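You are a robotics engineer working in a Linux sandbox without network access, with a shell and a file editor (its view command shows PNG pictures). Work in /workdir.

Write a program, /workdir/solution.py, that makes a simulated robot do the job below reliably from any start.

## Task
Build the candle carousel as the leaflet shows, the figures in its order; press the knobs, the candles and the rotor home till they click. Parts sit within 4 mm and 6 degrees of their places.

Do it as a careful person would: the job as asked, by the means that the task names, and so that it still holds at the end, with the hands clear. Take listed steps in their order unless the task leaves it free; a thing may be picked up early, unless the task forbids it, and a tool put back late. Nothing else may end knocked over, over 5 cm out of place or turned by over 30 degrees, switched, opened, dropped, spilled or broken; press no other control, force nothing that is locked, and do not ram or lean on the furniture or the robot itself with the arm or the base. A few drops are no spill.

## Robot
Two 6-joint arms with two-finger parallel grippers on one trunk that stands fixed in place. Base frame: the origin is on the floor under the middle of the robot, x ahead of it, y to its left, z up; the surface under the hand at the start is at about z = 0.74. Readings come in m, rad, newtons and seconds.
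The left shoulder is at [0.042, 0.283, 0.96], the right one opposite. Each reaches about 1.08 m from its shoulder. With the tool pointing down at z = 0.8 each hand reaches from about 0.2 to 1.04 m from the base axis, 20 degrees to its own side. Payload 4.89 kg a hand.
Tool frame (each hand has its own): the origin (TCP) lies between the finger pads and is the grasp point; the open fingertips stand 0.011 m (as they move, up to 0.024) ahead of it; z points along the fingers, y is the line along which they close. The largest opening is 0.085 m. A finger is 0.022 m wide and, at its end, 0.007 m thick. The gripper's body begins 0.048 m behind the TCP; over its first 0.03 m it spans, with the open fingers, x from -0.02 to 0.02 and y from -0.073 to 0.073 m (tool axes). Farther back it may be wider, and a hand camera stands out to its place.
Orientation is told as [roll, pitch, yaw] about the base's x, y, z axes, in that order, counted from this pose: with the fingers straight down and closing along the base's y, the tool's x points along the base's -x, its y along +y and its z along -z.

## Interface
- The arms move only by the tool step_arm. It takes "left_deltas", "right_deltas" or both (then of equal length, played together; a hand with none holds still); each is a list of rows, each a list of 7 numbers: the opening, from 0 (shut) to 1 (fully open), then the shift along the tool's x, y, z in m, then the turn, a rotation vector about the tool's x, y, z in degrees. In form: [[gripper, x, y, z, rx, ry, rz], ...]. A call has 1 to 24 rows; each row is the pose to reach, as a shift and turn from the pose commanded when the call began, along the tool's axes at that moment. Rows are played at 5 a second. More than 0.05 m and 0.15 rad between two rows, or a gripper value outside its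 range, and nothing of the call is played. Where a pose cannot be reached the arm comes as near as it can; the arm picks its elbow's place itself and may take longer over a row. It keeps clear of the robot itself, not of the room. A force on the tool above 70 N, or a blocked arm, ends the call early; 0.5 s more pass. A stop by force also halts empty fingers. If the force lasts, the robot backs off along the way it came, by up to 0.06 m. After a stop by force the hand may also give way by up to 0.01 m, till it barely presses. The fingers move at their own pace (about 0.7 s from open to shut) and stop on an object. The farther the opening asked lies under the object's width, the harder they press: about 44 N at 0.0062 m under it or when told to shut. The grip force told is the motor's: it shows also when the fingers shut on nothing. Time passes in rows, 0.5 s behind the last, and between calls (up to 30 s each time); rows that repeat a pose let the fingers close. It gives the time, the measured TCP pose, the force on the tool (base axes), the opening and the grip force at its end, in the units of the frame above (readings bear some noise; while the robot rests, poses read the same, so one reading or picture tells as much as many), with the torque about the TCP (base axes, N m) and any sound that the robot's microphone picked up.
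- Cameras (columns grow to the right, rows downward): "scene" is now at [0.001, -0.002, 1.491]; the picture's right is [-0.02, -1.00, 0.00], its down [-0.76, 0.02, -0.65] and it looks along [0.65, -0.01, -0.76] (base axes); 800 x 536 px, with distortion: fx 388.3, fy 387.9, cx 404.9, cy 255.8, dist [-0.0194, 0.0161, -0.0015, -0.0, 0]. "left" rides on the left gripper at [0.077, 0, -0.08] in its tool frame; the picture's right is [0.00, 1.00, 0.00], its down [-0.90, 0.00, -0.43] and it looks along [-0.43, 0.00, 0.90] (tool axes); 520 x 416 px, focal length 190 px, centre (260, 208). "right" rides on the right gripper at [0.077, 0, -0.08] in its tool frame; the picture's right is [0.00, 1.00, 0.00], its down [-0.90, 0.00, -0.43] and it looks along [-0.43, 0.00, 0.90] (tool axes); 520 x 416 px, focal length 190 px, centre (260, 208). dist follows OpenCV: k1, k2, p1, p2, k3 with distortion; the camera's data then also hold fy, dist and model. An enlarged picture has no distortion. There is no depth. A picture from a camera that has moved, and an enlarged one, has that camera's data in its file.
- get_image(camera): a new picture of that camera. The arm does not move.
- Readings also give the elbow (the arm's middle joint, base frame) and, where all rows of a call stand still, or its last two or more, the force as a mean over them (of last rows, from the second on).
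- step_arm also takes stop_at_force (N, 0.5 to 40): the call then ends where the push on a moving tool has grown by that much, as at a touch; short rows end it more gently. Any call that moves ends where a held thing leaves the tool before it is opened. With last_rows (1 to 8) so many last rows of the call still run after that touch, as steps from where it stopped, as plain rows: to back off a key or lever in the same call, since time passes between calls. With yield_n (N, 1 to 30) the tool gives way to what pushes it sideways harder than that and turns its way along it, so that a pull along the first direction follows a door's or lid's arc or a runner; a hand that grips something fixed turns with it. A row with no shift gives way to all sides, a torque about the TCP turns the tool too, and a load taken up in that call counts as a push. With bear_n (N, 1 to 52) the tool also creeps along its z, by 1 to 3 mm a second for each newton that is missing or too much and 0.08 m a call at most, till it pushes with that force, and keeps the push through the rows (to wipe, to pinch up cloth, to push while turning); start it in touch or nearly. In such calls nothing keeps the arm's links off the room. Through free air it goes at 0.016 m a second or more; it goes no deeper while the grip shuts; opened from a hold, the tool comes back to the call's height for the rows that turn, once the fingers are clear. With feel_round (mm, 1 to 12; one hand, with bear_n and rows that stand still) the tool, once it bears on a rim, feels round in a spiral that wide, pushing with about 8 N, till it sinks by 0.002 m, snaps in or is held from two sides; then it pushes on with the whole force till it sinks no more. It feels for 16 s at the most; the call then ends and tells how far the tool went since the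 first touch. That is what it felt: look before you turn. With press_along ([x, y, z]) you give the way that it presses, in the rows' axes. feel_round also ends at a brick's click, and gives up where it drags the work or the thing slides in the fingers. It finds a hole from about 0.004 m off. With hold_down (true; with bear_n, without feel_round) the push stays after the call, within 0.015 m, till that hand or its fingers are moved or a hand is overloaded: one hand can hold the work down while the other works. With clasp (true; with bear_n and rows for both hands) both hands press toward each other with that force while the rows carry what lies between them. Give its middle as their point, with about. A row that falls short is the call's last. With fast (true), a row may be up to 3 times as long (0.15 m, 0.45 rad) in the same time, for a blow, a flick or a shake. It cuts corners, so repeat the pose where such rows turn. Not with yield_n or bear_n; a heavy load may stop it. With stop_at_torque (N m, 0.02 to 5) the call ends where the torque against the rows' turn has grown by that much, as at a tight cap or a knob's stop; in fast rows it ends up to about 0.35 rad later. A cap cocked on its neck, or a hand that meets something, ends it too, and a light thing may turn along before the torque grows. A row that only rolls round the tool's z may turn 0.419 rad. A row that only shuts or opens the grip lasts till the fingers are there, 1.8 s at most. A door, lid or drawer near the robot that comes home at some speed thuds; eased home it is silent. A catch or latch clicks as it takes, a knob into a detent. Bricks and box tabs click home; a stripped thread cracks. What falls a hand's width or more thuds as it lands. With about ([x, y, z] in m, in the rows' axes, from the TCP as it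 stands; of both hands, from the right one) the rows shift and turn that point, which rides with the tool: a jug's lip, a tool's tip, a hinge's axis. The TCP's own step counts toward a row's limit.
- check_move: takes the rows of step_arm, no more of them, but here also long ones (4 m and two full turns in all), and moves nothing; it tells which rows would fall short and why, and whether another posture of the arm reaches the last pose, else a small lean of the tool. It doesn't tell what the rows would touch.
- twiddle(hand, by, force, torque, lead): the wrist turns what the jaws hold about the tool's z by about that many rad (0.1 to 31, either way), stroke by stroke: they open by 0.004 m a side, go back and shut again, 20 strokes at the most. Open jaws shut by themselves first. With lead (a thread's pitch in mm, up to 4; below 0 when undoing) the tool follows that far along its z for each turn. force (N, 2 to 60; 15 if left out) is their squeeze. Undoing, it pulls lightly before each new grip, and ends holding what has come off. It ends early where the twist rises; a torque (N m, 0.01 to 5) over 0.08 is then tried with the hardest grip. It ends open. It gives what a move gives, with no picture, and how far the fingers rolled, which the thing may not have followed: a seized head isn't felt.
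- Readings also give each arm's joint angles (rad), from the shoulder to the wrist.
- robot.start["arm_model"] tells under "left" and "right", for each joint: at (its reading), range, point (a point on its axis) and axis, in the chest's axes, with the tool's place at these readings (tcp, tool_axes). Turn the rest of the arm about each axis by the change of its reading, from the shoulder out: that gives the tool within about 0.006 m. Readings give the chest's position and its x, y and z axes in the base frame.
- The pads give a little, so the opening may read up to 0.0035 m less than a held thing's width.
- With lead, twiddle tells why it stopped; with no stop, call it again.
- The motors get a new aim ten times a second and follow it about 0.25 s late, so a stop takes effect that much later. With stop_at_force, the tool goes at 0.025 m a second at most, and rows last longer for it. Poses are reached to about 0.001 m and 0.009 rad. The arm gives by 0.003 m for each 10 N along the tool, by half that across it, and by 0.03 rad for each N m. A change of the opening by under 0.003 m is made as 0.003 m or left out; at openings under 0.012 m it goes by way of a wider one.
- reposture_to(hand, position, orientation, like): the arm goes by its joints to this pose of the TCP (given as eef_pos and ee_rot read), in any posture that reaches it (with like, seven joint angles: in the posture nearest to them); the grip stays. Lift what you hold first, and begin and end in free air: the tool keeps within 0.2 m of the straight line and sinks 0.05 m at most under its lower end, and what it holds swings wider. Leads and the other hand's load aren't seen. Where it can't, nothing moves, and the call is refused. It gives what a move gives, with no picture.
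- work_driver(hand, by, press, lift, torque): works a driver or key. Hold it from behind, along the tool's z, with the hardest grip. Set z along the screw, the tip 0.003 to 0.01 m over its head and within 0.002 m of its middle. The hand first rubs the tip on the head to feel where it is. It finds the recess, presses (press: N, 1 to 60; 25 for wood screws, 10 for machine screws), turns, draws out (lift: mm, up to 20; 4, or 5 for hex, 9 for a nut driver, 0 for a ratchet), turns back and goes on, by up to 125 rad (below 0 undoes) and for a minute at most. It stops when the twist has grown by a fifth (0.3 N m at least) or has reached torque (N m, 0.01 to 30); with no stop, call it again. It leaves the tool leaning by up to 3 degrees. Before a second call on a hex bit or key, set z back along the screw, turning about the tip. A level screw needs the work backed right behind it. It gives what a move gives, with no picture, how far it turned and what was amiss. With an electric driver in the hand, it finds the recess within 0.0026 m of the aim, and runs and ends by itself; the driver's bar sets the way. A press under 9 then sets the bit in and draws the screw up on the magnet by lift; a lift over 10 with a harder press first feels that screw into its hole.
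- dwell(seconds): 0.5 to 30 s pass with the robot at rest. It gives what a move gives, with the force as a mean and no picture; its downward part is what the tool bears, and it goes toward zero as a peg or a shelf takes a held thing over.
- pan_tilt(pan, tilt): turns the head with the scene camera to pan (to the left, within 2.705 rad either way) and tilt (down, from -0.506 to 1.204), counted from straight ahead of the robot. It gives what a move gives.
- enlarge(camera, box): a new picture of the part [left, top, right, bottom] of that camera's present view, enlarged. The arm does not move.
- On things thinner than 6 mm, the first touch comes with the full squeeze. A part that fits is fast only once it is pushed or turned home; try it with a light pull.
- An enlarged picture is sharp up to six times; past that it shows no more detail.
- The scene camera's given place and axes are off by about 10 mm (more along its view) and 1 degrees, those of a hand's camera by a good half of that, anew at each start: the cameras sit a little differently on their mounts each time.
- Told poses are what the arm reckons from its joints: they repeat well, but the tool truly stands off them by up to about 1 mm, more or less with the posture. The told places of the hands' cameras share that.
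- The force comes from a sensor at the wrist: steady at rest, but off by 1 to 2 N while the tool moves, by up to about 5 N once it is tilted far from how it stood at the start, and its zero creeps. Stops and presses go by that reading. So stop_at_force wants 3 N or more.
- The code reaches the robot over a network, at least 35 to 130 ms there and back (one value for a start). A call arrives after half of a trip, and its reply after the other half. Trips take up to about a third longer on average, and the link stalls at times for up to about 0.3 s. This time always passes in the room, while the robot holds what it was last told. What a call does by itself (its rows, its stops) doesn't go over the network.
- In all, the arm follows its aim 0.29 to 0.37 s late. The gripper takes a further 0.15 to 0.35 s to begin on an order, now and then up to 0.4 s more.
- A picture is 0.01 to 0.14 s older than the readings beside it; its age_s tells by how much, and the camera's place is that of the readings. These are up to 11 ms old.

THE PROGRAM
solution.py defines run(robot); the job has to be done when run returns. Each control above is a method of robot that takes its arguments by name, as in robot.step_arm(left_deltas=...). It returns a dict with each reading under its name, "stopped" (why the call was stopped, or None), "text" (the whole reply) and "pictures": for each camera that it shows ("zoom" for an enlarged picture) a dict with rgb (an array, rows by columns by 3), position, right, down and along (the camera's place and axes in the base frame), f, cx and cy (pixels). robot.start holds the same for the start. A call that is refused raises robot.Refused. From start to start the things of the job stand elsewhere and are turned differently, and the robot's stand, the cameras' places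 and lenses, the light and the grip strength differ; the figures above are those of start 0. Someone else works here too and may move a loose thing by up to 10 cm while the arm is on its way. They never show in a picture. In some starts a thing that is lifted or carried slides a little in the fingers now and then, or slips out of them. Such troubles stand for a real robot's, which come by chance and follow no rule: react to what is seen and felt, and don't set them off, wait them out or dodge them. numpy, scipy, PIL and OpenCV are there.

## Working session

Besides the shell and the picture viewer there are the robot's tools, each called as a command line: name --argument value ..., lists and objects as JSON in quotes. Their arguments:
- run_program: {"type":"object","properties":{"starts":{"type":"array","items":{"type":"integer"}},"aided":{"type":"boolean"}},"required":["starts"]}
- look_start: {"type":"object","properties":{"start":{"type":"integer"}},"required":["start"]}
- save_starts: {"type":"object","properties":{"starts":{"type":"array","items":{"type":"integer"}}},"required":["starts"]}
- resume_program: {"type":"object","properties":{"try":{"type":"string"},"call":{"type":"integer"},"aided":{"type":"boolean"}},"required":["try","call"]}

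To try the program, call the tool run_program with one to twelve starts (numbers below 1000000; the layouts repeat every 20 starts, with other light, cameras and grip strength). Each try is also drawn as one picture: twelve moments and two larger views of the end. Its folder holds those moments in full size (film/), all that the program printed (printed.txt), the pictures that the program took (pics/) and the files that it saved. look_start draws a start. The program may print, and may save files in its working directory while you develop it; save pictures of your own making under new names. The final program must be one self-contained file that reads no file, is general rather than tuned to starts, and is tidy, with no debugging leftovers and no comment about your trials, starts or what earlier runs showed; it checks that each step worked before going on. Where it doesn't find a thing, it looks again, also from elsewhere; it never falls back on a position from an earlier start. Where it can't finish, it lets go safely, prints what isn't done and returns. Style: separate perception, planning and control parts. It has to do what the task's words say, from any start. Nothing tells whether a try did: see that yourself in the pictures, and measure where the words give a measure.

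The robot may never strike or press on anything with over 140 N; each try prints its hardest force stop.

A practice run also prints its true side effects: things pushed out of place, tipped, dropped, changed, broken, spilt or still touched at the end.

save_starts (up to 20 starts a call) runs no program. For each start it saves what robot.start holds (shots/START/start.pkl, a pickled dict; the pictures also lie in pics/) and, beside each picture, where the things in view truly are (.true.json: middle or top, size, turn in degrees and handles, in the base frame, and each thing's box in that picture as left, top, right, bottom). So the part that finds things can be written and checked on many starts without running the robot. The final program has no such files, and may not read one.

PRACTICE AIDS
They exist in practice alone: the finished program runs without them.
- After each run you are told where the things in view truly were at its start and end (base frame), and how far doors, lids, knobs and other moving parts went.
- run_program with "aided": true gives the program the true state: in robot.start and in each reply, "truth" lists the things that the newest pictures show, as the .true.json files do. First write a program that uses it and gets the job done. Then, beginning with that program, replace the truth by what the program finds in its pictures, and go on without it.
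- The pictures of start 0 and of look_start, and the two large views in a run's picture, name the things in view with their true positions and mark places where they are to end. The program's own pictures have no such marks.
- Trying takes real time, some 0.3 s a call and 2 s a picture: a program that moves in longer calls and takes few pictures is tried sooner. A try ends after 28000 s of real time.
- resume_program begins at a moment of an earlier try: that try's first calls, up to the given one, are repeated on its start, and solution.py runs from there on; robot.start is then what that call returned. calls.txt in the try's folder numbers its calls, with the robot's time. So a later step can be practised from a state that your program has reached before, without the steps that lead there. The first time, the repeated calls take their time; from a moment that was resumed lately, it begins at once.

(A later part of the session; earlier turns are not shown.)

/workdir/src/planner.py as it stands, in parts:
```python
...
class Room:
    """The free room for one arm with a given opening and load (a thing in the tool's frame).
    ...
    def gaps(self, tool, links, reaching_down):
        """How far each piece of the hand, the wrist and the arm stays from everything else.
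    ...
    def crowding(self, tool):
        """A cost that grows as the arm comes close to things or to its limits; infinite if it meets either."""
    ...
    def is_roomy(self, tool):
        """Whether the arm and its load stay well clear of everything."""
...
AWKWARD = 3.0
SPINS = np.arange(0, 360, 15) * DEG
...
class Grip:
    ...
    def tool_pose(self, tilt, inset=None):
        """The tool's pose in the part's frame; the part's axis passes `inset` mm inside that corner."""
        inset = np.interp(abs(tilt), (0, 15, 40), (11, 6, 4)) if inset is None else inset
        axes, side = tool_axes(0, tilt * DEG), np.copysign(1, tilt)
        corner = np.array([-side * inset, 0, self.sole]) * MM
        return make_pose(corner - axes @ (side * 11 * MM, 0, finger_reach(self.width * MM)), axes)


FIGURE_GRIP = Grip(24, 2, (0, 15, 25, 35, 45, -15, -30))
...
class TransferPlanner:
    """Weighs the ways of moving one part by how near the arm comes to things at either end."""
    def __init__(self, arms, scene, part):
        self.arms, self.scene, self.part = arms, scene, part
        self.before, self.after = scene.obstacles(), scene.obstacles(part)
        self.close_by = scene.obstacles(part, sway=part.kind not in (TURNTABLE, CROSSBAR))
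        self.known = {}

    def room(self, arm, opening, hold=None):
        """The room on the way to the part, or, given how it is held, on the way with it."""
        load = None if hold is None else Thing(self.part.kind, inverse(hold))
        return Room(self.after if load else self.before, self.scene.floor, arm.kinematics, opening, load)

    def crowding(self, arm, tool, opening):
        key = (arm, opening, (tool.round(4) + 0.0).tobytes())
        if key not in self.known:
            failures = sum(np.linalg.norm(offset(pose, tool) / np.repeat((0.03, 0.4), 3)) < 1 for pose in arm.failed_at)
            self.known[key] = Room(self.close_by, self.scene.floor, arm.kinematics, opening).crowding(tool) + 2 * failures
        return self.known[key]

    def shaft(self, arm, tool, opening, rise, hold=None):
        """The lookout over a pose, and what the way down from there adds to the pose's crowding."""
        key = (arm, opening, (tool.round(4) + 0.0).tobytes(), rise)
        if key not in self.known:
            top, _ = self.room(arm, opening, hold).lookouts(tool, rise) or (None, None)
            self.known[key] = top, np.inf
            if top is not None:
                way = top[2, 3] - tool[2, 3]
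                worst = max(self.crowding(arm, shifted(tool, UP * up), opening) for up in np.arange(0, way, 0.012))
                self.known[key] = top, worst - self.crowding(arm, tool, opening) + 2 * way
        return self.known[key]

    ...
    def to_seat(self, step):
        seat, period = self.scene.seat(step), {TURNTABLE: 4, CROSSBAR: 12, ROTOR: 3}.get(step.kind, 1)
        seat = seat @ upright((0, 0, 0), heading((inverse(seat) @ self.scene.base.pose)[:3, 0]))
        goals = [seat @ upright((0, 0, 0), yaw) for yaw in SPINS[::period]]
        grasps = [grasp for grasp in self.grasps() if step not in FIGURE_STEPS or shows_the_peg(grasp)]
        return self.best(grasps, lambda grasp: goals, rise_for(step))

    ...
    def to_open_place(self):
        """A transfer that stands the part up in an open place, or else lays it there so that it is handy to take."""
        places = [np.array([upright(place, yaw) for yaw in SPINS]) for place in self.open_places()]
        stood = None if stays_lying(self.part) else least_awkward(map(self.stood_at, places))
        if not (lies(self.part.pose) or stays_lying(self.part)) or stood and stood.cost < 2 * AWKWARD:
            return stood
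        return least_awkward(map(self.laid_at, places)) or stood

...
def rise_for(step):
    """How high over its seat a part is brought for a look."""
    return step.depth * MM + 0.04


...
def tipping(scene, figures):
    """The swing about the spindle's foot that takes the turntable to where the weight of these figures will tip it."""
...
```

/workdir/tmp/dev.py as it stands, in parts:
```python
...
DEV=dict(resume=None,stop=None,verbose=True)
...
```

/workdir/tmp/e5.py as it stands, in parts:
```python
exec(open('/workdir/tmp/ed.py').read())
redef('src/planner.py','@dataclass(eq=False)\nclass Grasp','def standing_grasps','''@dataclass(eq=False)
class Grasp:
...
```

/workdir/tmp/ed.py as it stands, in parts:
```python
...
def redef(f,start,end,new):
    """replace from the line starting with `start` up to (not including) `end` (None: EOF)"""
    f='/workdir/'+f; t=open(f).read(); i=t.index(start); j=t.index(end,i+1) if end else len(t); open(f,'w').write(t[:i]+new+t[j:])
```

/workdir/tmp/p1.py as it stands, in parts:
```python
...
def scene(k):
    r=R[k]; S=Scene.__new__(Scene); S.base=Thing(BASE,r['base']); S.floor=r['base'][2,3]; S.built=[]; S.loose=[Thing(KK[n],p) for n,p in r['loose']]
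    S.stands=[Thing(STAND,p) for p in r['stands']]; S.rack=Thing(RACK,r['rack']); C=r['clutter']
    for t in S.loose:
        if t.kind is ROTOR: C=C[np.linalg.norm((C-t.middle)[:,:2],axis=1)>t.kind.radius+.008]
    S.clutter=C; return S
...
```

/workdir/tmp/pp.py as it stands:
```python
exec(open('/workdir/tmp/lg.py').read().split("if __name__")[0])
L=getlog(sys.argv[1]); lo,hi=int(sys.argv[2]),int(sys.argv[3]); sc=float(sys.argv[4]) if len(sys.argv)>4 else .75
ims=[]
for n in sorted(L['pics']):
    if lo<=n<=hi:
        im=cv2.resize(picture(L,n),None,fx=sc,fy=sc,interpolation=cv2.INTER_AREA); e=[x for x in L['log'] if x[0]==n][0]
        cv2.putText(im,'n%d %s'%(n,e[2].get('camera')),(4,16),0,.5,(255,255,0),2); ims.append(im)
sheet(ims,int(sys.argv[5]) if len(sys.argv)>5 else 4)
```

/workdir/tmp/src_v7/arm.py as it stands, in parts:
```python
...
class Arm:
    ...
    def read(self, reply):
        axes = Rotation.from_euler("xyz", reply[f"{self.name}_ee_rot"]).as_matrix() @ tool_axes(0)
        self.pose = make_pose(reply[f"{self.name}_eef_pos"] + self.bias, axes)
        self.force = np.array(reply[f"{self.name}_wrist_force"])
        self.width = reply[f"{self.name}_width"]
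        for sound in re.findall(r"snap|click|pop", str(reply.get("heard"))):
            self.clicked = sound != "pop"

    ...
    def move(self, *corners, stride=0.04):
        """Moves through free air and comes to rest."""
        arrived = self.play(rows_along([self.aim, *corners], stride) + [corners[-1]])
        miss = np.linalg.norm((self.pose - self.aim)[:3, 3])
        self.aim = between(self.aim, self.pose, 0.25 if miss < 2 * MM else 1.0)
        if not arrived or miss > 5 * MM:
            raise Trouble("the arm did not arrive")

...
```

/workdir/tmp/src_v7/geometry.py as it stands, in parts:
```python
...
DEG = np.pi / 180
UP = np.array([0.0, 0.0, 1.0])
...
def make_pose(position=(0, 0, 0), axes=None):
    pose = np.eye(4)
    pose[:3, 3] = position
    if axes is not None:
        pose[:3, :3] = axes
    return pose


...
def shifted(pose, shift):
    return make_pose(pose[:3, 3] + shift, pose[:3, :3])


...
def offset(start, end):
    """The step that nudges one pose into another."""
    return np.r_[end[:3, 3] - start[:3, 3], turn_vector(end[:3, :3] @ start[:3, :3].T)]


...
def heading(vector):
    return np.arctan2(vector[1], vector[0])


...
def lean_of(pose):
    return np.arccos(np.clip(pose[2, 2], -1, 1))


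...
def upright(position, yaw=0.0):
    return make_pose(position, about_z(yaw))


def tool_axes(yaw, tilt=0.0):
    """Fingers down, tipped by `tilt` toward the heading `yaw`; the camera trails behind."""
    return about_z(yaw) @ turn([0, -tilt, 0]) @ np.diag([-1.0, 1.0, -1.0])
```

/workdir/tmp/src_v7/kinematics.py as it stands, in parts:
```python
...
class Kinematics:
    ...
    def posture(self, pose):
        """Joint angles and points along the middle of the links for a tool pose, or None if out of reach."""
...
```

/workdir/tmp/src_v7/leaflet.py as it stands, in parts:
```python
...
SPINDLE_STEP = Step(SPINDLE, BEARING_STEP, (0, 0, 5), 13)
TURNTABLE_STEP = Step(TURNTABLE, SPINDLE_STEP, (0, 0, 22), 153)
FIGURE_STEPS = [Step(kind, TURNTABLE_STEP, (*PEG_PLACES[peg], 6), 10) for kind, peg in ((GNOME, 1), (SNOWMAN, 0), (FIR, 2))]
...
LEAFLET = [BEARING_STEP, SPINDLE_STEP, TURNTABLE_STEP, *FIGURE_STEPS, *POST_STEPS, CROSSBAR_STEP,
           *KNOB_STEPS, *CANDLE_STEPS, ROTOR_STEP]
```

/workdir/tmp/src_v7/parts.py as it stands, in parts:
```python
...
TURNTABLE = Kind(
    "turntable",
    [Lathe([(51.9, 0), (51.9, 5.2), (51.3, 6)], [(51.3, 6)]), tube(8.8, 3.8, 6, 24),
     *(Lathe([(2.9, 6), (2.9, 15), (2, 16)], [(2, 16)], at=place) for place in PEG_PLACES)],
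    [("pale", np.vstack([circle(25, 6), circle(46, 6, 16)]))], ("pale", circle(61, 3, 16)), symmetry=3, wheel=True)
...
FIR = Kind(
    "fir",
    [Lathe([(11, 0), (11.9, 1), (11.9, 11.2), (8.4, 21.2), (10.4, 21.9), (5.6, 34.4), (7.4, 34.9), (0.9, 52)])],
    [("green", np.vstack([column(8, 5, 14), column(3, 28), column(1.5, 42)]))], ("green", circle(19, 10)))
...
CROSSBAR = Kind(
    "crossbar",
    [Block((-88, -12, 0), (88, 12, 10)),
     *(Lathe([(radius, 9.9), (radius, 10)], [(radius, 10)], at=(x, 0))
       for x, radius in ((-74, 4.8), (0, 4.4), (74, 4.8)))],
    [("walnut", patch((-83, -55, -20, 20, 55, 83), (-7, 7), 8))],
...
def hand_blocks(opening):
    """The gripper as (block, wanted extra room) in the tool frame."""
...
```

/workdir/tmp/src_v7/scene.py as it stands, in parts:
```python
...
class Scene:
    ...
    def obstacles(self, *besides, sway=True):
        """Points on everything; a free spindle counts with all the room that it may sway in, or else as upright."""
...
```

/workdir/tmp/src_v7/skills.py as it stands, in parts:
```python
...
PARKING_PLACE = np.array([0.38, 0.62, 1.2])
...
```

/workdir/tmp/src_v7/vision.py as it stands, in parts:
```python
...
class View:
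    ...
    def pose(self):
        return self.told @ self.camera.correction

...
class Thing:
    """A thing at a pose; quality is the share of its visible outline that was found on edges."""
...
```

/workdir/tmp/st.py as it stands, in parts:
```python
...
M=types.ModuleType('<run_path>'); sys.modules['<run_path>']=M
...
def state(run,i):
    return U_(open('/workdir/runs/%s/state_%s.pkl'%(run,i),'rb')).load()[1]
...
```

```bash
cd /workdir; python tmp/lg.py 030_start34 225; python tmp/pp.py 030_start34 548 555 .7 4; cp tmp/a.png tmp/b.png; python tmp/lg.py 030_start34 225; sed -n 245,275p runs/030_start34/full.txt; cat tmp/st.py
```

```text
[324]   sink True F [-0.7  0.1  1.5] part [ 31.1 -14.8  55.3]
[325]   fit#145 measure_tipped turntable q0.72 [ 0.1 -0.2 -0.1 -0.8 -0.8 -0.1]
[325]   fit#146 measure_tipped peg q0.00 [ 0.  0.  0.  0.  0. -0.]
[325]   peg tipped 2.2 fig out/on/up [ 0.1  2.2 -8.4] lean 4.7 z 45.4
[326]   sink True F [-0.6 -0.1  1.6] part [ 31.8 -14.6  53.8]
[327]   fit#147 measure_tipped turntable q0.76 [ 0.4 -0.3 -0.1  1.3  2.2  0.1]
[327]   fit#148 measure_tipped peg q0.00 [ 0.  0.  0.  0.  0. -0.]
[327]   peg tipped 0.7 fig out/on/up [-0.3  2.4 -8.2] lean 2.7 z 45.3
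[328]   sink True F [-0.5 -0.1  2.1] part [ 32.  -14.3  52.9]
[329]   fit#149 measure_tipped turntable q0.73 [ 0.4  0.1 -0.1  0.5  1.2  0. ]
[329]   fit#150 measure_tipped peg q0.00 [ 0.  0.  0.  0. -0.  0.]
[329]   peg tipped -0.0 fig out/on/up [-0.6  2.2 -8.3] lean 1.8 z 45.2
[331]   sink True F [ 0.1 -0.9  3.4] part [ 32.7 -15.2  50.7]
[332]   fit#151 measure_tipped turntable q0.70 [-0.5  0.   0.1  3.8  3.7  0.2]
[332]   fit#152 measure_tipped peg q0.00 [ 0.  0.  0.  0.  0. -0.]
[332]   peg tipped -3.4 fig out/on/up [ 0.   2.1 -7.2] lean 5.6 z 45.3
[334]   fit#153 measure_tipped turntable q0.71 [-0.   0.1 -0.   0.6  0.5  0. ]
[334]   fit#154 measure_tipped peg q0.00 [0. 0. 0. 0. 0. 0.]
[334]   peg tipped -3.9 fig out/on/up [ 0.2  2.  -7.1] lean 6.4 z 45.3
[343]   fit#155 sharpen base q0.93 [-0.3  0.1  0.1 -0.   0.  -0. ]
[343]   fit#156 measure_seated spindle q0.97 [-0.3 -0.  -0.   6.3  4.4  0.3]
[343]   fit#157 measure_seated turntable q0.49 [-1.2  2.6  0.7  0.7  1.9  0.2]
[343]   fit#158 measure_seated fir q0.40 [-1.2  1.   8.1  0.8  1.8  0.3]
Trouble: the fir is not home.
[355]   fit#159 sharpen base q0.94 [ 0.1 -0.   0.1 -0.  -0.  -0. ]
[355]   fit#160 measure_seated spindle q0.90 [-0.3  0.4  0.   0.2  0.2  0. ]
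[355]   fit#161 measure_seated turntable q0.62 [-0.7  1.7  0.5 -4.6 -3.   0. ]
[355]   fit#162 measure_seated fir q0.88 [-1.2 -1.9  2.7 -3.  -3.1 -0.2]
[355]   home fir [-2.1  0.1  2.8 -4.3  0.2 -0. ]
[355]  recovered; loose:  []
[355] STEP 6 post 
# offline: exec the dev build and load a state pickle
import os,sys; os.environ['OMP_NUM_THREADS']='1'
import types
M=types.ModuleType('<run_path>'); sys.modules['<run_path>']=M
exec(compile(open('/workdir/solution.py').read(),'solution.py','exec'),M.__dict__)
globals().update({k:v for k,v in M.__dict__.items() if not k.startswith('__')})
class _PX: n=0; last=None
PX[0]=_PX()
def state(run,i):
    return U_(open('/workdir/runs/%s/state_%s.pkl'%(run,i),'rb')).load()[1]
def getlog(s): return pickle.load(open('/workdir/runs/%s/log.pkl'%s,'rb'))
def pose_at(L,n,name):
    r=[e for e in L['log'] if e[0]<=n and e[1]!='enlarge'][-1][3]
    return make_pose(r[name+'_eef_pos'],Rotation.from_euler('xyz',r[name+'_ee_rot']).as_matrix()@tool_axes(0))
```

View /workdir/tmp/b.png

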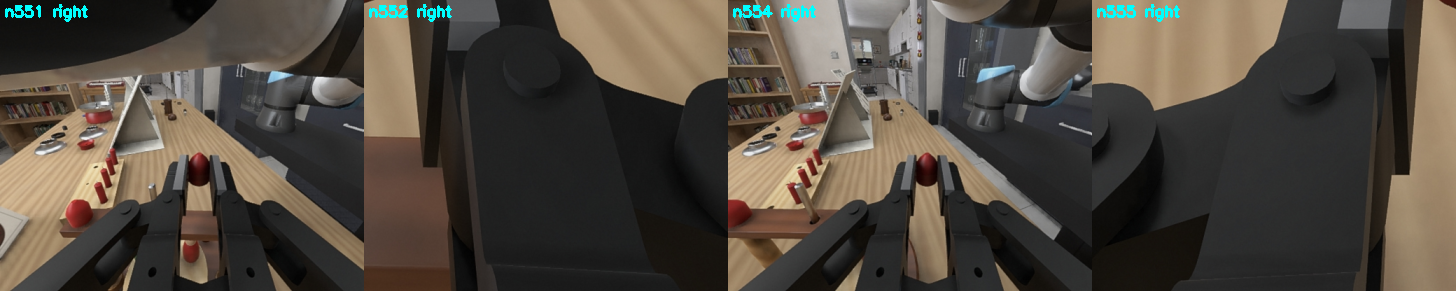

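```bash
cd /workdir; cat > tmp/a15.py <<'EOF'
exec(open('tmp/dr.py').read())
job=state('030_start37',5); s=job.scene; step=LEAFLET[5]
part=[p for p in s.loose if p.kind is FIR][0]
seat=s.seat(step); print('seat',seat[:3,3]*1000,'base',s.base.pose[:3,3]*1000,'lean',lean_of(seat)/DEG, 'dir',heading((seat-s.base.pose)[:3,3])/DEG)
pl=TransferPlanner(job.arms,s,part)
for arm in job.arms:
  for tilt in FIGURE_GRIP.tilts:
    row=[]
    for y in SPINS:
        tool=make_pose(seat[:3,3],seat[:3,:3]@upright((0,0,0),y-heading(seat[:3,0]))[:3,:3])@FIGURE_GRIP.tool_pose(tilt)
        post=arm.kinematics.posture(tool)
        if post is None: row.append('  K'); continue
        g=Room(pl.close_by,s.floor,arm.kinematics,.031).gaps(tool,post[1],True)
        c=pl.crowding(arm,tool,.031)
        row.append('%3d'%c if c<999 else ' g%d'%g.argmin() if g.argmin()<10 else 'g%d'%g.argmin())
    print(arm.name[0],'%3d'%tilt,' '.join(row))
print(len(g),[ (b.middle*1000,b.half*1000,e) for b,e in hand_blocks(.031)])
print([x.middle for x in s.stands])
EOF
python tmp/a15.py; cat src/parts.py src/leaflet.py
```

```text
seat [733.7 -43.8 795.2] base [699.6 -45.6 740.5] lean 5.736937114621377 dir 2.936453684049287
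r   0  g0  g0  g0  g0  g0  g0  g0  g0  g0  g0  g0  g0  g0   K   K  g0  g0  g0  g0  g0  g0  g0  g0  g0
r  15  g0  g0  g0  g0  g0  g0  g0  g0  g0  g1  g1  g1  g1   K   K  g1  g0  g0  g0  g0  g0  g0  g0  g0
r  25  g0  g0  g0  g0  g0  g0  g0  g1  g1  g1  g1  g1  g1   K   K  g1  g1  g1  g0  g0  g0  g0  g0  g0
r  35  g0  g0  g0  g0  g0  g1  g1  g9  g9   0   0   0   2   K   K   1   4  g1  g1  g1  g0  g0  g0  g0
r  45  g0  g0  g0  g0  g0  g8  g9 g13   1   0   0   1   K   K   K   K   K  g5  g5  g4  g4  g0  g0  g0
r -15  g2  g2  g2  g3  g0  g0  g0  g0  g0  g0  g0  g0  g0   K   K  g0  g0  g0  g0  g0  g0  g2  g2  g2
r -30  g2  g2  g2  g2  g2  g2  g0  g0  g0  g0  g0  g0  g0   K   K  g0  g0  g0  g2  g2  g2  g2  g2  g2
l   0  g0  g0  g0  g0  g0  g0  g0  g0  g0  g0   K   K  g0  g0  g0  g0  g0  g0  g0  g0  g0  g0  g0  g0
l  15  g0  g0  g0  g0  g0  g0  g0  g0  g0  g1   K   K  g1  g1  g1  g1  g0  g0  g0  g0  g0  g0  g0  g0
l  25  g0  g0  g0  g0  g0  g0  g0  g1  g1   K   K   K  g1  g1  g1  g1  g1  g1  g0  g0  g0  g0  g0  g0
l  35  g0  g0  g0  g0  g0  g1  g1   K   K   K   K   K   K   K   0   0   4  g1  g1  g1  g0  g0  g0  g0
l  45  g0  g0  g0  g0  g0  g8   K   K   K   K   K   K   K   K   1   0   0  g5  g5  g4  g4  g0  g0  g0
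l -15  g2  g2  g2  g3  g0  g0  g0  g0  g0  g0   K   K  g0  g0  g0  g0  g0  g0  g0  g0  g0  g2  g2  g2
l -30   K  g2  g2  g2  g2  g2  g0  g0  g0  g0   K   K  g0  g0  g0  g0  g0  g0  g2   K   K   K   K   K
14 [(array([  0. ,   0. , -71.5]), array([20. , 41. , 24.5]), 0.003), (array([-42.5,   0. , -99.5]), array([12.5, 17. , 20.5]), 0.004), (array([ 82.5,   0. , -99. ]), array([19.5, 17. , 19. ]), 0.005), (array([  50.,    0., -114.]), array([20.,  7., 14.]), 0.005), (array([  0. , -19.2,   4.3]), array([11. ,  3.8, 19. ]), 0.0), (array([  0. , -25.2,  -0.7]), array([11. ,  3.8, 18. ]), 0.0), (array([  0. , -34.5, -38.8]), array([18. , 18. , 21.2]), 0.002), (array([  0. , -49.3, -69.3]), array([15. , 19.3, 26.7]), 0.003), (array([ 0. , 19.2,  4.3]), array([11. ,  3.8, 19. ]), 0.0), (array([ 0. , 25.2, -0.7]), array([11. ,  3.8, 18. ]), 0.0), (array([  0. ,  34.5, -38.8]), array([18. , 18. , 21.2]), 0.002), (array([  0. ,  49.3, -69.3]), array([15. , 19.3, 26.7]), 0.003)]
[array([ 1. , -0. ,  0.9]), array([ 0.7, -0.6,  0.9])]
from shapes import *
# ======================================================================================
# The kit: shapes and colours of its parts (mm, origin under the middle of the foot).
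# ======================================================================================


@dataclass(eq=False)
class Kind:
    """A sort of thing.

    marks: (colour, points in mm); margins: (colour, points that lack it); symmetry: how often it repeats
    in a turn, 0 if it is round; wheel: round as a whole, so that only details show how it is turned;
    telltale: where the two ends look alike, the height of the spot that marks the top and the radius around it.
    """
    name: str
    solids: list
    marks: list
    margins: tuple = ()
    symmetry: int = 0
    wheel: bool = False
    telltale: tuple = ()

    def __post_init__(self):
        self.cloud = np.vstack([solid.surface(max(4 * MM, solid.reach / 25)) for solid in self.solids])
        self.radius = np.hypot(*self.cloud[:, :2].T).max()
        self.height = self.cloud[:, 2].max()
        self.middle = UP * self.height / 2
        self.length = max(self.height, 2 * self.radius)
        self.hull = Block(self.cloud.min(axis=0) / MM, self.cloud.max(axis=0) / MM)
        self.colour, self.core = (self.marks[0][0], self.marks[0][1].mean(axis=0) * MM) if self.marks else ("white", None)


def circle(radius, height, count=8, phase=0.0):
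    angle = phase + np.arange(count) * 2 * np.pi / count
    return np.c_[radius * np.cos(angle), radius * np.sin(angle), np.full(count, float(height))]


def column(radius, *heights):
    return np.vstack([circle(radius, height, 6) for height in heights])


def patch(xs, ys, height):
    return np.array([(x, y, height) for x in xs for y in ys], float)


def tube(outer, inner, low, high, at=(0, 0)):
    return Lathe([(outer, low), (outer, high)], [(outer, high), (inner, high)], (inner, low, high), at)


def blade(angle):
    pitch = about_z(angle) @ turn([BLADE_PITCH, 0, 0])
    corners = np.array([(13, -4.2, 0), (70, -16, 0), (76, 0, 0), (70, 16, 0), (13, 4.2, 0)]) * MM
    return Vane(corners @ pitch.T + UP * 12 * MM, 1.5 * MM)


BLADE_PITCH = 28 * DEG
SOCKET_PLACES = np.array([(74, 0), (-74, 0)])
CUP_PLACES = np.array([(52.7, 62.8), (-52.7, 62.8), (-52.7, -62.8), (52.7, -62.8)])
PEG_PLACES = circle(36, 0, 3, 30 * DEG)[:, :2]
RACK_FLOOR = 5
RACK_PLACES = {"spindle": [(0, 0)], "post": [(-69, 0), (69, 0)],
               "candle": [(-69, 51.5), (-23, 51.5), (23, 51.5), (69, 51.5)]}

BASE = Kind(
    "base",
    [Lathe([(99.8, 0), (99.8, 14.7), (96, 18.4)], [(96, 18.4)]), tube(14.45, 10.95, 18.4, 24.5),
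     *(tube(11.3, 6.3, 18.4, 31.8, place) for place in SOCKET_PLACES),
     *(tube(10.8, 7.65, 18.4, 31.1, place) for place in CUP_PLACES)],
    [("walnut", np.vstack([circle(35, 18), circle(58, 18, 12), circle(94, 18, 16)]))],
    ("walnut", circle(116, 10, 16)), symmetry=2, wheel=True)
BEARING = Kind(
    "bearing",
    [Lathe([(9, 0), (10, 1), (10, 17), (9, 18)], [(4.85, 18)], (4.0, 5, 18))],
    [("white", column(6.5, 6, 15))], ("white", np.vstack([circle(17, 9), circle(4, 34, 4)])), telltale=(18, 7))
SPINDLE = Kind(
    "spindle",
    [Lathe([(1.2, 0), (3, 2), (3, 174), (2, 175)], [(2, 175)]), Lathe([(8, 15), (8, 21)], [(8, 21)])],
    [("brass", circle(5.5, 18)), ("white", column(1, 45, 70, 95, 120, 145, 168)[::3])], ("brass", circle(15, 18)))
TURNTABLE = Kind(
    "turntable",
    [Lathe([(51.9, 0), (51.9, 5.2), (51.3, 6)], [(51.3, 6)]), tube(8.8, 3.8, 6, 24),
     *(Lathe([(2.9, 6), (2.9, 15), (2, 16)], [(2, 16)], at=place) for place in PEG_PLACES)],
    [("pale", np.vstack([circle(25, 6), circle(46, 6, 16)]))], ("pale", circle(61, 3, 16)), symmetry=3, wheel=True)
PEG = Kind("peg", [Lathe([(2.9, 0), (2.9, 9), (2, 10)], [(2.9, 0), (2, 10)])], [])
GNOME = Kind(
    "gnome",
    [Lathe([(10.8, 0), (11.9, 1), (11.8, 12.5), (8, 28), (6.3, 30), (7.4, 32), (7.5, 36.5), (5.8, 40), (0.9, 52)],
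           [(6.3, 30), (5.8, 40)])],
    [("red", np.vstack([column(8, 5, 14), column(1.5, 44)]))], ("red", circle(19, 10)))
SNOWMAN = Kind(
    "snowman",
    [Lathe([(10.2, 0), (12, 3), (12, 15), (7.4, 22.7), (9, 27.3), (8.8, 32), (7, 37), (8.9, 37), (8.9, 38.6),
            (6, 38.6), (6, 47)], [(6, 47)])],
    [("white", column(9, 5, 12)), ("black", column(3, 43))], ("white", circle(19, 10)))
FIR = Kind(
    "fir",
    [Lathe([(11, 0), (11.9, 1), (11.9, 11.2), (8.4, 21.2), (10.4, 21.9), (5.6, 34.4), (7.4, 34.9), (0.9, 52)])],
    [("green", np.vstack([column(8, 5, 14), column(3, 28), column(1.5, 42)]))], ("green", circle(19, 10)))
POST = Kind(
    "post",
    [Lathe([(5, 0), (6, 1), (6, 14), (7.8, 14), (8.9, 19.5), (6.9, 26), (8.3, 47), (8.1, 75), (7.8, 98), (6.6, 115),
            (8.4, 123), (7.4, 126), (3.95, 126), (3.95, 147), (3, 148)], [(3, 148)])],
    [("beech", np.vstack([column(3, 5, 35, 60, 85, 118), column(1, 143)]))],
    ("beech", np.vstack([circle(15, 35), circle(15, 110), circle(3, -8, 4), circle(3, 156, 4)])))
CROSSBAR = Kind(
    "crossbar",
    [Block((-88, -12, 0), (88, 12, 10)),
     *(Lathe([(radius, 9.9), (radius, 10)], [(radius, 10)], at=(x, 0))
       for x, radius in ((-74, 4.8), (0, 4.4), (74, 4.8)))],
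    [("walnut", patch((-83, -55, -20, 20, 55, 83), (-7, 7), 8))],
    ("walnut", np.vstack([patch((-70, -25, 25, 70), (-22, 22), 5), patch((-97, 97), (-5, 5), 5)])), symmetry=2)
KNOB = Kind(
    "knob",
    [Lathe([(8, 0), (9, 1), (9, 15), (6.5, 20), (2, 25)], [(4.5, 0)], (4, 0, 13))],
    [("red", np.vstack([column(6, 4, 13), column(1.5, 21)]))],
    ("red", np.vstack([circle(15, 8), circle(12, 23), circle(4, -7, 4), circle(3, 32, 4)])))
CANDLE = Kind(
    "candle",
    [Lathe([(6, 0), (7, 1), (7, 63), (4, 66)], [(4, 66)])],
    [("red", column(3.5, 5, 22, 40, 59))],
    ("red", np.vstack([circle(14, 22), circle(14, 52), circle(3, -7, 4), circle(3, 74, 4)])), telltale=(70, 3))
ROTOR = Kind(
    "rotor",
    [Lathe([(13, 0), (14, 1), (14, 20), (7.9, 22), (7.9, 38), (4, 42)], [(14, 20), (4, 42), (3.6, 0)], (3.4, 0, 15)),
     *(blade(k * np.pi / 4) for k in range(8))],
    [("walnut", np.vstack([column(9, 18), column(4, 34)]))], ("walnut", circle(30, 14, 16)), symmetry=8, wheel=True)
RACK = Kind(
    "rack",
    [Block((-90, -20, 0), (90, 72, 20))],
    [("pale", patch((-82, -45, 0, 45, 82), (-13, 25, 66), 20)),
     ("red", np.array([(x, y, z) for x, y in RACK_PLACES["candle"] for z in (35, 60)]))],
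    ("pale", np.vstack([patch((-60, 0, 60), (-32, 84), 10), patch((-102, 102), (0, 50), 10)])), symmetry=1)

# The room that the spindle may lean into as long as no crossbar holds it, and that which the figures go round in.
SWAY = Kind("sway", [Lathe([(5, 30), (19, 175)])], [])
ROUND = Kind("round", [Lathe([(48, 6), (48, 21), (45, 44), (42, 53), (37, 58)])], [])

# A leaflet stand: a plate, and a sheet that leans back along x from the plate's front edge.
STAND_PLATE = Block((-95, -210, 0), (95, 210, 3))
STAND_SHEET = Block((-2, -210, 0), (2, 210, 299), make_pose((-95 * MM, 0, 4 * MM), turn([0, 30 * DEG, 0])))
STAND = Kind("leaflet stand", [STAND_PLATE, STAND_SHEET], [], symmetry=1)

CAMERA_PLACE = np.array([0.077, 0, -0.08])
CAMERA_BLOCKS = [Block((63, -17, -118), (102, 17, -80)), Block((30, -7, -128), (70, 7, -100))]


def finger_reach(opening):
    """How far the fingertips stand ahead of the TCP: they swing on 57 mm links."""
    sine = (opening / 2 - 5.3 * MM) / (57.15 * MM)
    return 24 * MM - 57.15 * MM * (0.9957 - np.sqrt(1 - sine ** 2))


@functools.lru_cache(64)
def hand_blocks(opening):
    """The gripper as (block, wanted extra room) in the tool frame."""
    half, tip = opening / 2 / MM, finger_reach(opening) / MM
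    knuckle = 66 + 7 * opening / 0.085
    blocks = [(Block((-20, -41, -96), (20, 41, -47)), 3 * MM),
              (Block((-55, -17, -120), (-30, 17, -79)), 4 * MM),
              *((block, 5 * MM) for block in CAMERA_BLOCKS)]
    for side in (-1, 1):
        blocks += [(Block((-11, side * half, tip - 38), (11, side * (half + 7.5), tip)), 0.0),
                   (Block((-11, side * (half + 6), tip - 42), (11, side * (half + 13.5), tip - 6)), 0.0),
                   (Block((-18, side * (half + 1), -60), (18, side * (half + 37), tip - 41)), 2 * MM),
                   (Block((-15, side * 30, -96), (15, side * knuckle, tip - 66)), 3 * MM)]
    return blocks
from parts import *
# ======================================================================================
# The leaflet's steps, in their order.
# ======================================================================================


@dataclass(eq=False)
class Step:
    """One part going onto its host (an earlier step; None for the base).

    place: where its foot ends in the host's frame, and depth: how far it slides to get there (mm).
    """
    kind: Kind
    host: "Step"
    place: tuple
    depth: float
    clicks: bool = False


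BEARING_STEP = Step(BEARING, None, (0, 0, 18.4), 6.1)
SPINDLE_STEP = Step(SPINDLE, BEARING_STEP, (0, 0, 5), 13)
TURNTABLE_STEP = Step(TURNTABLE, SPINDLE_STEP, (0, 0, 22), 153)
FIGURE_STEPS = [Step(kind, TURNTABLE_STEP, (*PEG_PLACES[peg], 6), 10) for kind, peg in ((GNOME, 1), (SNOWMAN, 0), (FIR, 2))]
POST_STEPS = [Step(POST, None, (*place, 18.4), 13.4) for place in SOCKET_PLACES]
CROSSBAR_STEP = Step(CROSSBAR, None, (0, 0, 144.4), 22)
KNOB_STEPS = [Step(KNOB, post, (0, 0, 136), 12, clicks=True) for post in POST_STEPS]
CANDLE_STEPS = [Step(CANDLE, None, (*place, 18.4), 12.7, clicks=True) for place in CUP_PLACES]
ROTOR_STEP = Step(ROTOR, SPINDLE_STEP, (0, 0, 163), 12, clicks=True)

LEAFLET = [BEARING_STEP, SPINDLE_STEP, TURNTABLE_STEP, *FIGURE_STEPS, *POST_STEPS, CROSSBAR_STEP,
           *KNOB_STEPS, *CANDLE_STEPS, ROTOR_STEP]
```

View /workdir/runs/030_start37/film.png

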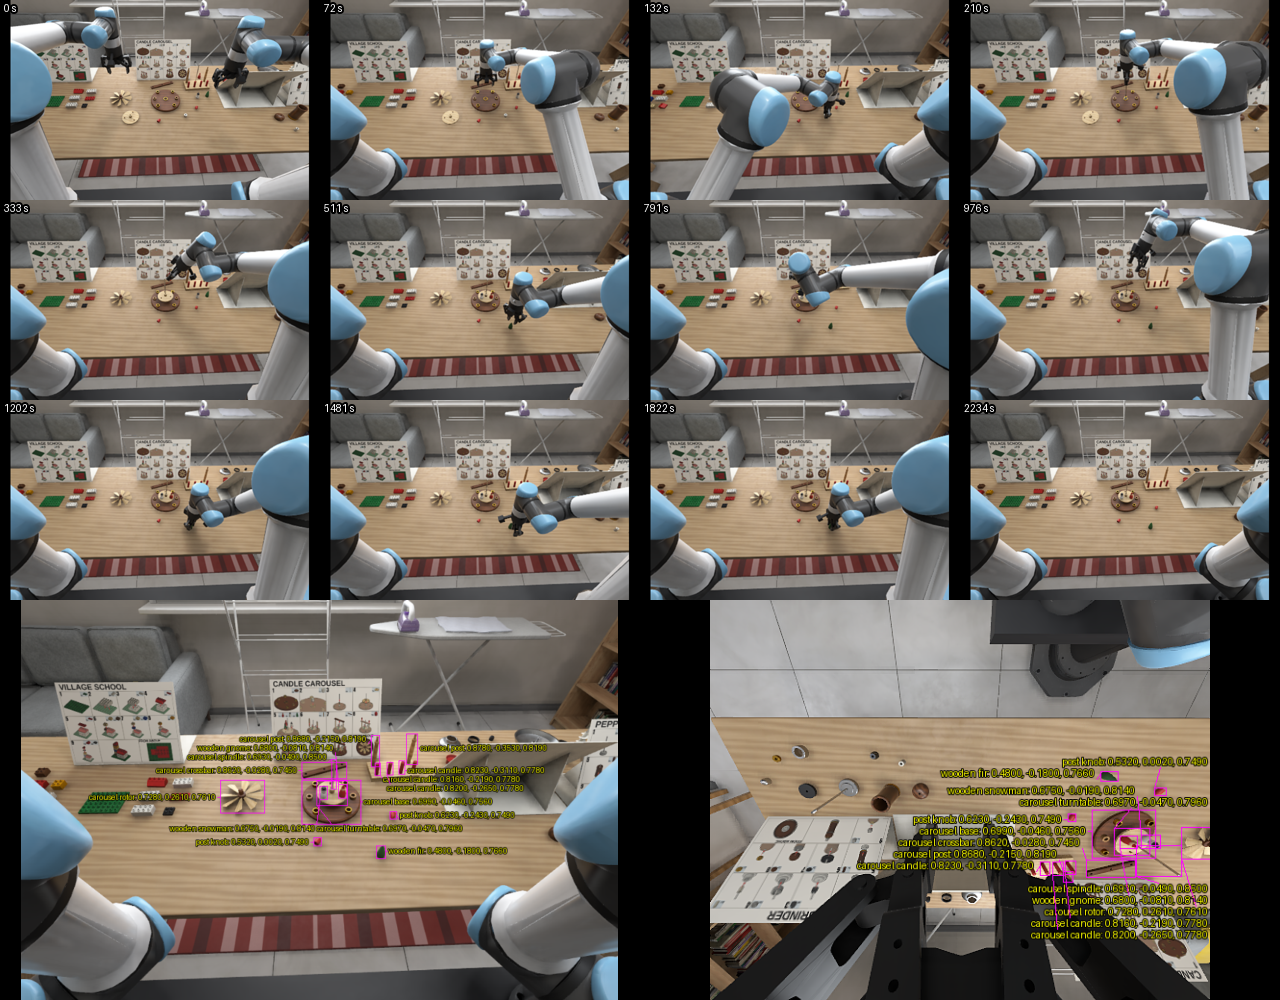

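```bash
cd /workdir; cat > tmp/a15.py <<'EOF'
exec(open('tmp/dr.py').read())
job=state('030_start37',5); s=job.scene; step=LEAFLET[5]
part=[p for p in s.loose if p.kind is FIR][0]
seat=s.seat(step)
pl=TransferPlanner(job.arms,s,part)
for arm in job.arms:
  for tilt in (35,45):
    for y in SPINS:
        hold=FIGURE_GRIP.tool_pose(tilt)
        tool=make_pose(seat[:3,3],seat[:3,:3]@upright((0,0,0),y-heading(seat[:3,0]))[:3,:3])@hold
        c=pl.crowding(arm,tool,.031)
        if c<10:
            room=pl.room(arm,.031,hold)
            row=[]
            for h in np.arange(0,.35,.015):
                p=shifted(tool,UP*h); post=arm.kinematics.posture(p)
                if post is None: row.append('K'); continue
                g=room.gaps(p,post[1],False)-room.extras
                row.append('ok' if room.is_roomy(p) else '%d:%d'%(g.argmin(),g.min()*1000))
            top,cost=pl.shaft(arm,tool,.031,rise_for(step),hold)
            print(arm.name[0],tilt,round(y/DEG),'%.1f'%c,cost,' '.join(row), arm.kinematics.posture(tool)[0].round(2))
print(job.arms[0].kinematics.limits)
EOF
python tmp/a15.py
```

```text
r 35 135 0.8 inf 8:2 8:1 8:0 8:0 8:0 8:0 8:0 8:0 8:0 8:0 8:10 ok ok ok ok ok ok ok ok ok ok ok K K [ 0.2  0.9  1.1  1.7  1.1 -2.3]
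r 35 150 0.2 inf 8:2 8:6 8:5 8:3 8:1 8:0 8:0 8:0 8:0 8:1 8:14 ok ok ok ok ok ok K K K K K K K [ 0.2  1.   0.9  1.5  1.2 -2.5]
r 35 165 0.1 inf 4:2 1:9 8:9 8:8 8:6 8:4 8:3 8:2 8:1 8:3 8:16 ok K K K K K K K K K K K K [ 0.2  1.1  0.7  1.3  1.3 -2.7]
r 35 180 2.3 inf 8:2 1:9 1:13 8:13 8:11 8:10 8:8 K K K K K K K K K K K K K K K K K [ 0.3  1.2  0.5  1.2  1.4 -2.9]
r 35 225 1.2 inf 1:2 1:0 4:2 4:0 K K K K K K K K K K K K K K K K K K K K [0.4 1.2 0.4 1.1 1.8 2.8]
r 35 240 4.1 inf 1:-2 1:-3 4:0 4:0 4:0 6:0 6:-1 4:0 K K K K K K K K K K K K K K K K [0.4 1.2 0.6 1.3 1.9 2.6]
r 45 120 1.4 inf 8:1 9:0 8:0 8:0 8:0 8:0 8:0 8:0 8:0 8:0 8:7 ok ok ok ok ok ok ok ok ok ok ok ok ok [ 0.1  0.9  1.2  1.8  0.8 -2.1]
r 45 135 0.3 inf 8:2 8:2 8:1 8:0 8:0 8:0 8:0 8:0 8:0 8:0 8:10 ok ok ok ok ok ok ok ok ok K K K K [ 0.1  1.   1.   1.5  0.9 -2.4]
r 45 150 0.1 inf 8:2 8:8 8:6 8:5 8:3 8:2 8:1 8:0 8:0 8:3 8:14 ok K K K K K K K K K K K K [ 0.2  1.1  0.7  1.2  1.1 -2.6]
r 45 165 1.4 inf 4:2 8:12 K K K K K K K K K K K K K K K K K K K K K K [ 0.2  1.3  0.3  1.   1.2 -2.8]
l 35 210 0.2 inf 4:2 1:4 4:6 4:5 4:3 4:1 4:0 4:0 4:0 4:3 K K K K K K K K K K K K K K [ 0.3  1.1  0.6  1.4  1.2 -2.4]
l 35 225 0.8 inf 1:2 1:0 4:2 4:0 4:0 4:0 4:0 4:0 4:0 4:0 4:13 ok ok ok ok ok ok K K K K K K K [ 0.3  1.   0.9  1.7  1.1 -2.1]
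l 35 240 4.1 inf 1:-2 1:-3 4:0 4:0 4:0 6:0 6:-1 4:0 4:0 4:0 4:9 ok ok ok ok ok ok ok ok ok ok ok ok K [ 0.3  0.9  1.1  1.9  1.  -1.9]
l 45 210 1.1 inf 4:2 4:9 K K K K K K K K K K K K K K K K K K K K K K [ 0.3  1.3  0.3  1.1  1.1 -2.5]
l 45 225 0.2 inf 8:2 4:4 4:3 4:1 4:0 4:0 4:0 4:0 4:0 4:2 4:13 ok ok ok ok K K K K K K K K K [ 0.2  1.1  0.8  1.5  1.  -2.2]
l 45 240 0.9 inf 4:1 4:0 4:0 4:0 4:0 4:0 4:0 4:0 4:0 4:0 4:9 ok ok ok ok ok ok ok ok ok ok ok ok K [ 0.2  1.   1.1  1.8  0.9 -2. ]
[[-2.8  0.9]
 [-1.5  1.8]
 [ 0.2  2.6]
 [-1.   4.1]
 [-2.8  2.8]
 [-2.9  2.9]]
```

```bash
cd /workdir; cat > tmp/e1.py <<'EOF'
exec(open('tmp/ed.py').read())
redef('src/planner.py','''        self.close_by = scene.obstacles(part, sway''','    def room(self, arm, opening, hold','''        self.firm = scene.obstacles(part, sway=False)
        self.known = {}

''')
redef('src/planner.py','''    def crowding(self, arm, tool, opening):''','    def shaft(self','''    def crowding(self, arm, tool, opening):
        """What it costs to have the hand there; it may brush a swaying spindle if it has to. Failures are avoided."""
        key = (arm, opening, (tool.round(4) + 0.0).tobytes())
        if key not in self.known:
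            cost = Room(self.firm, self.scene.floor, arm.kinematics, opening).crowding(tool)
            if cost < np.inf and self.part.kind not in (TURNTABLE, CROSSBAR):
                cost = min(cost + AWKWARD, Room(self.after, self.scene.floor, arm.kinematics, opening).crowding(tool))
            failures = sum(np.linalg.norm(offset(pose, tool) / np.repeat((0.03, 0.4), 3)) < 1 for pose in arm.failed_at)
            self.known[key] = cost + 2 * failures
        return self.known[key]

''')
EOF
python tmp/e1.py; ./mk "DEV['keys']=('Trouble','Error','NOT','END','TOP','WANTED','Not done'); DEV['maxrec']=14"
python - <<'EOF'
import glob,os,re
best={}
for d in sorted(glob.glob('runs/*')):
    k=int(d.split('start')[1])
    if os.path.exists(d+'/state_5.pkl'): best[k%20]=os.path.basename(d)
print(sorted(best.items()))
EOF
```

```text
2814 lines
[(2, '023_start22'), (3, '013_start3'), (4, '023_start24'), (5, '027_start25'), (6, '022_start26'), (7, '026_start27'), (8, '026_start28'), (9, '027_start29'), (14, '030_start34'), (15, '030_start35'), (16, '030_start36'), (17, '030_start37'), (18, '030_start38'), (19, '030_start39')]
```

```bash
cd /workdir; cat > tmp/a16.py <<'EOF'
exec(open('tmp/dr.py').read())
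import copy
M.DEV['verbose']=False
RUNS=sys.argv[1].split(',')
def fresh(run,i):
    job=state(run,i); s=job.scene; s.lost=[]; s.headroom=0; s.checked=getattr(s,'checked',set())
    for a in job.arms:
        a.kinematics.shoulder=-a.kinematics.side*.138; a.load=None; a.aim=make_pose(PARKING_PLACE*(1,a.kinematics.side,1),tool_axes(0)); a.parked=True; a.failed_at=[]
    return job,s
for run in RUNS:
  for fi in (0,2):
    row=[]
    for az in range(-180,180,20):
        job,s=fresh(run,3); step=FIGURE_STEPS[fi]
        s.move(SPINDLE_STEP,s.seat(SPINDLE_STEP)); T=s.seat(TURNTABLE_STEP)
        s.move(TURNTABLE_STEP,upright(T[:3,3],az*DEG-heading(np.array(step.place))))
        for st in FIGURE_STEPS[:fi]:
            s.loose=[p for p in s.loose if p.kind is not st.kind]; s.built[st]=Thing(st.kind,s.seat(st))
        if fi: s.move(SPINDLE_STEP,tipping(s,FIGURE_STEPS[:fi])@s.built[SPINDLE_STEP].pose)
        part=[p for p in s.loose if p.kind is step.kind][0]
        pl=TransferPlanner(job.arms,s,part); tr=pl.to_seat(step); tag=''
        if not tr or tr.cost>AWKWARD:
            stg=pl.to_open_place()
            if stg:
                part.pose=stg.goal; t2=TransferPlanner(job.arms,s,part).to_seat(step)
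                if t2 and (not tr or t2.cost<tr.cost-1): tr=t2; tag='*'
        row.append('  --' if not tr else '%4s'%('%.0f%s'%(tr.cost,tag)))
    print(run[4:],fi,(s.base.pose[:2,3]).round(2).tolist(),''.join(row),flush=True)
EOF
(python tmp/a16.py 023_start22,023_start24,027_start25,022_start26,026_start27,026_start28,027_start29 > tmp/o1.txt 2>&1 & python tmp/a16.py 030_start37,030_start34,030_start35,030_start36,030_start38,030_start39 > tmp/o2.txt 2>&1; wait); cat tmp/o1.txt tmp/o2.txt
```

```text
start22 0 [0.54, 0.02]    1   1   1   1   1   1   1   1   1   1   1   1   1   1   1   1   1   1
start22 2 [0.54, 0.02]    1   1   1   1   1   1   1   1   2   2   1   1   1   1   1   1   1   1
start24 0 [0.65, -0.08]   1*  1*  1*  1*  1*  1*  1*  1*  1*  1*  1*  1*  1*  1*  1*  1*  1*  1*
start24 2 [0.65, -0.08]    1   1   1   1   1   1   1   1   1   2   1   1   1   1   1   1   1   1
start25 0 [0.62, -0.03]    1   1   2   4   5   6   5   2   2   2  4*  --   5  --  6*   4   2   2
Traceback (most recent call last):
  File "/workdir/tmp/a16.py", line 20, in <module>
    part=[p for p in s.loose if p.kind is step.kind][0]
         ~~~~~~~~~~~~~~~~~~~~~~~~~~~~~~~~~~~~~~~~~~~^^^
IndexError: list index out of range
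start37 0 [0.7, -0.05]   1*  1*  1*  1*  1*  1*  1*  1*  1*  2*  2*  1*  1*  1*  1*  1*  1*  1*
start37 2 [0.7, -0.05]    1   1   1   1   1   2   1   2   2   4  2*   2   2   1   1   1   1   1
start34 0 [0.57, -0.09]    1   1   1   1   1   1   1   1   1   2   2   1   1   1   1   1   1   1
start34 2 [0.57, -0.09]    2   2   1   1   1   1   1   1   1   2  1*   2   2   2   2   2   2   2
start35 0 [0.62, 0.07]    1   1   1   1   1   1   1   1   1   2  1*  1*   2   2   2   2   2   2
start35 2 [0.62, 0.07]    1   1   1   1   1   1   1   1   1   2   1   1   1   1   1   1   1   1
start36 0 [0.63, -0.04]    1   1   1   1   1   1   2   1   1   2   1   1   1   1   1   1   1   1
start36 2 [0.63, -0.04]    1   2   1   1   2   1   2   2   1   2   2   1   1   1   1   1   1   1
start38 0 [0.6, 0.07]    1   1   1   1   1   1   1   1   1   1   1   1   1   1   1   1   1   1
start38 2 [0.6, 0.07]    1   1   1   1   2   1   1   1   1   2   1   1   1   1   1   1   1   1
start39 0 [0.67, -0.02]    1   1   1   1   1   1   1   1   1   2   1   1   1   1   1   1   1   1
start39 2 [0.67, -0.02]    1   1   1   1   1   1   1   1   2   2   2   1   1   1   1   1   1   1
```

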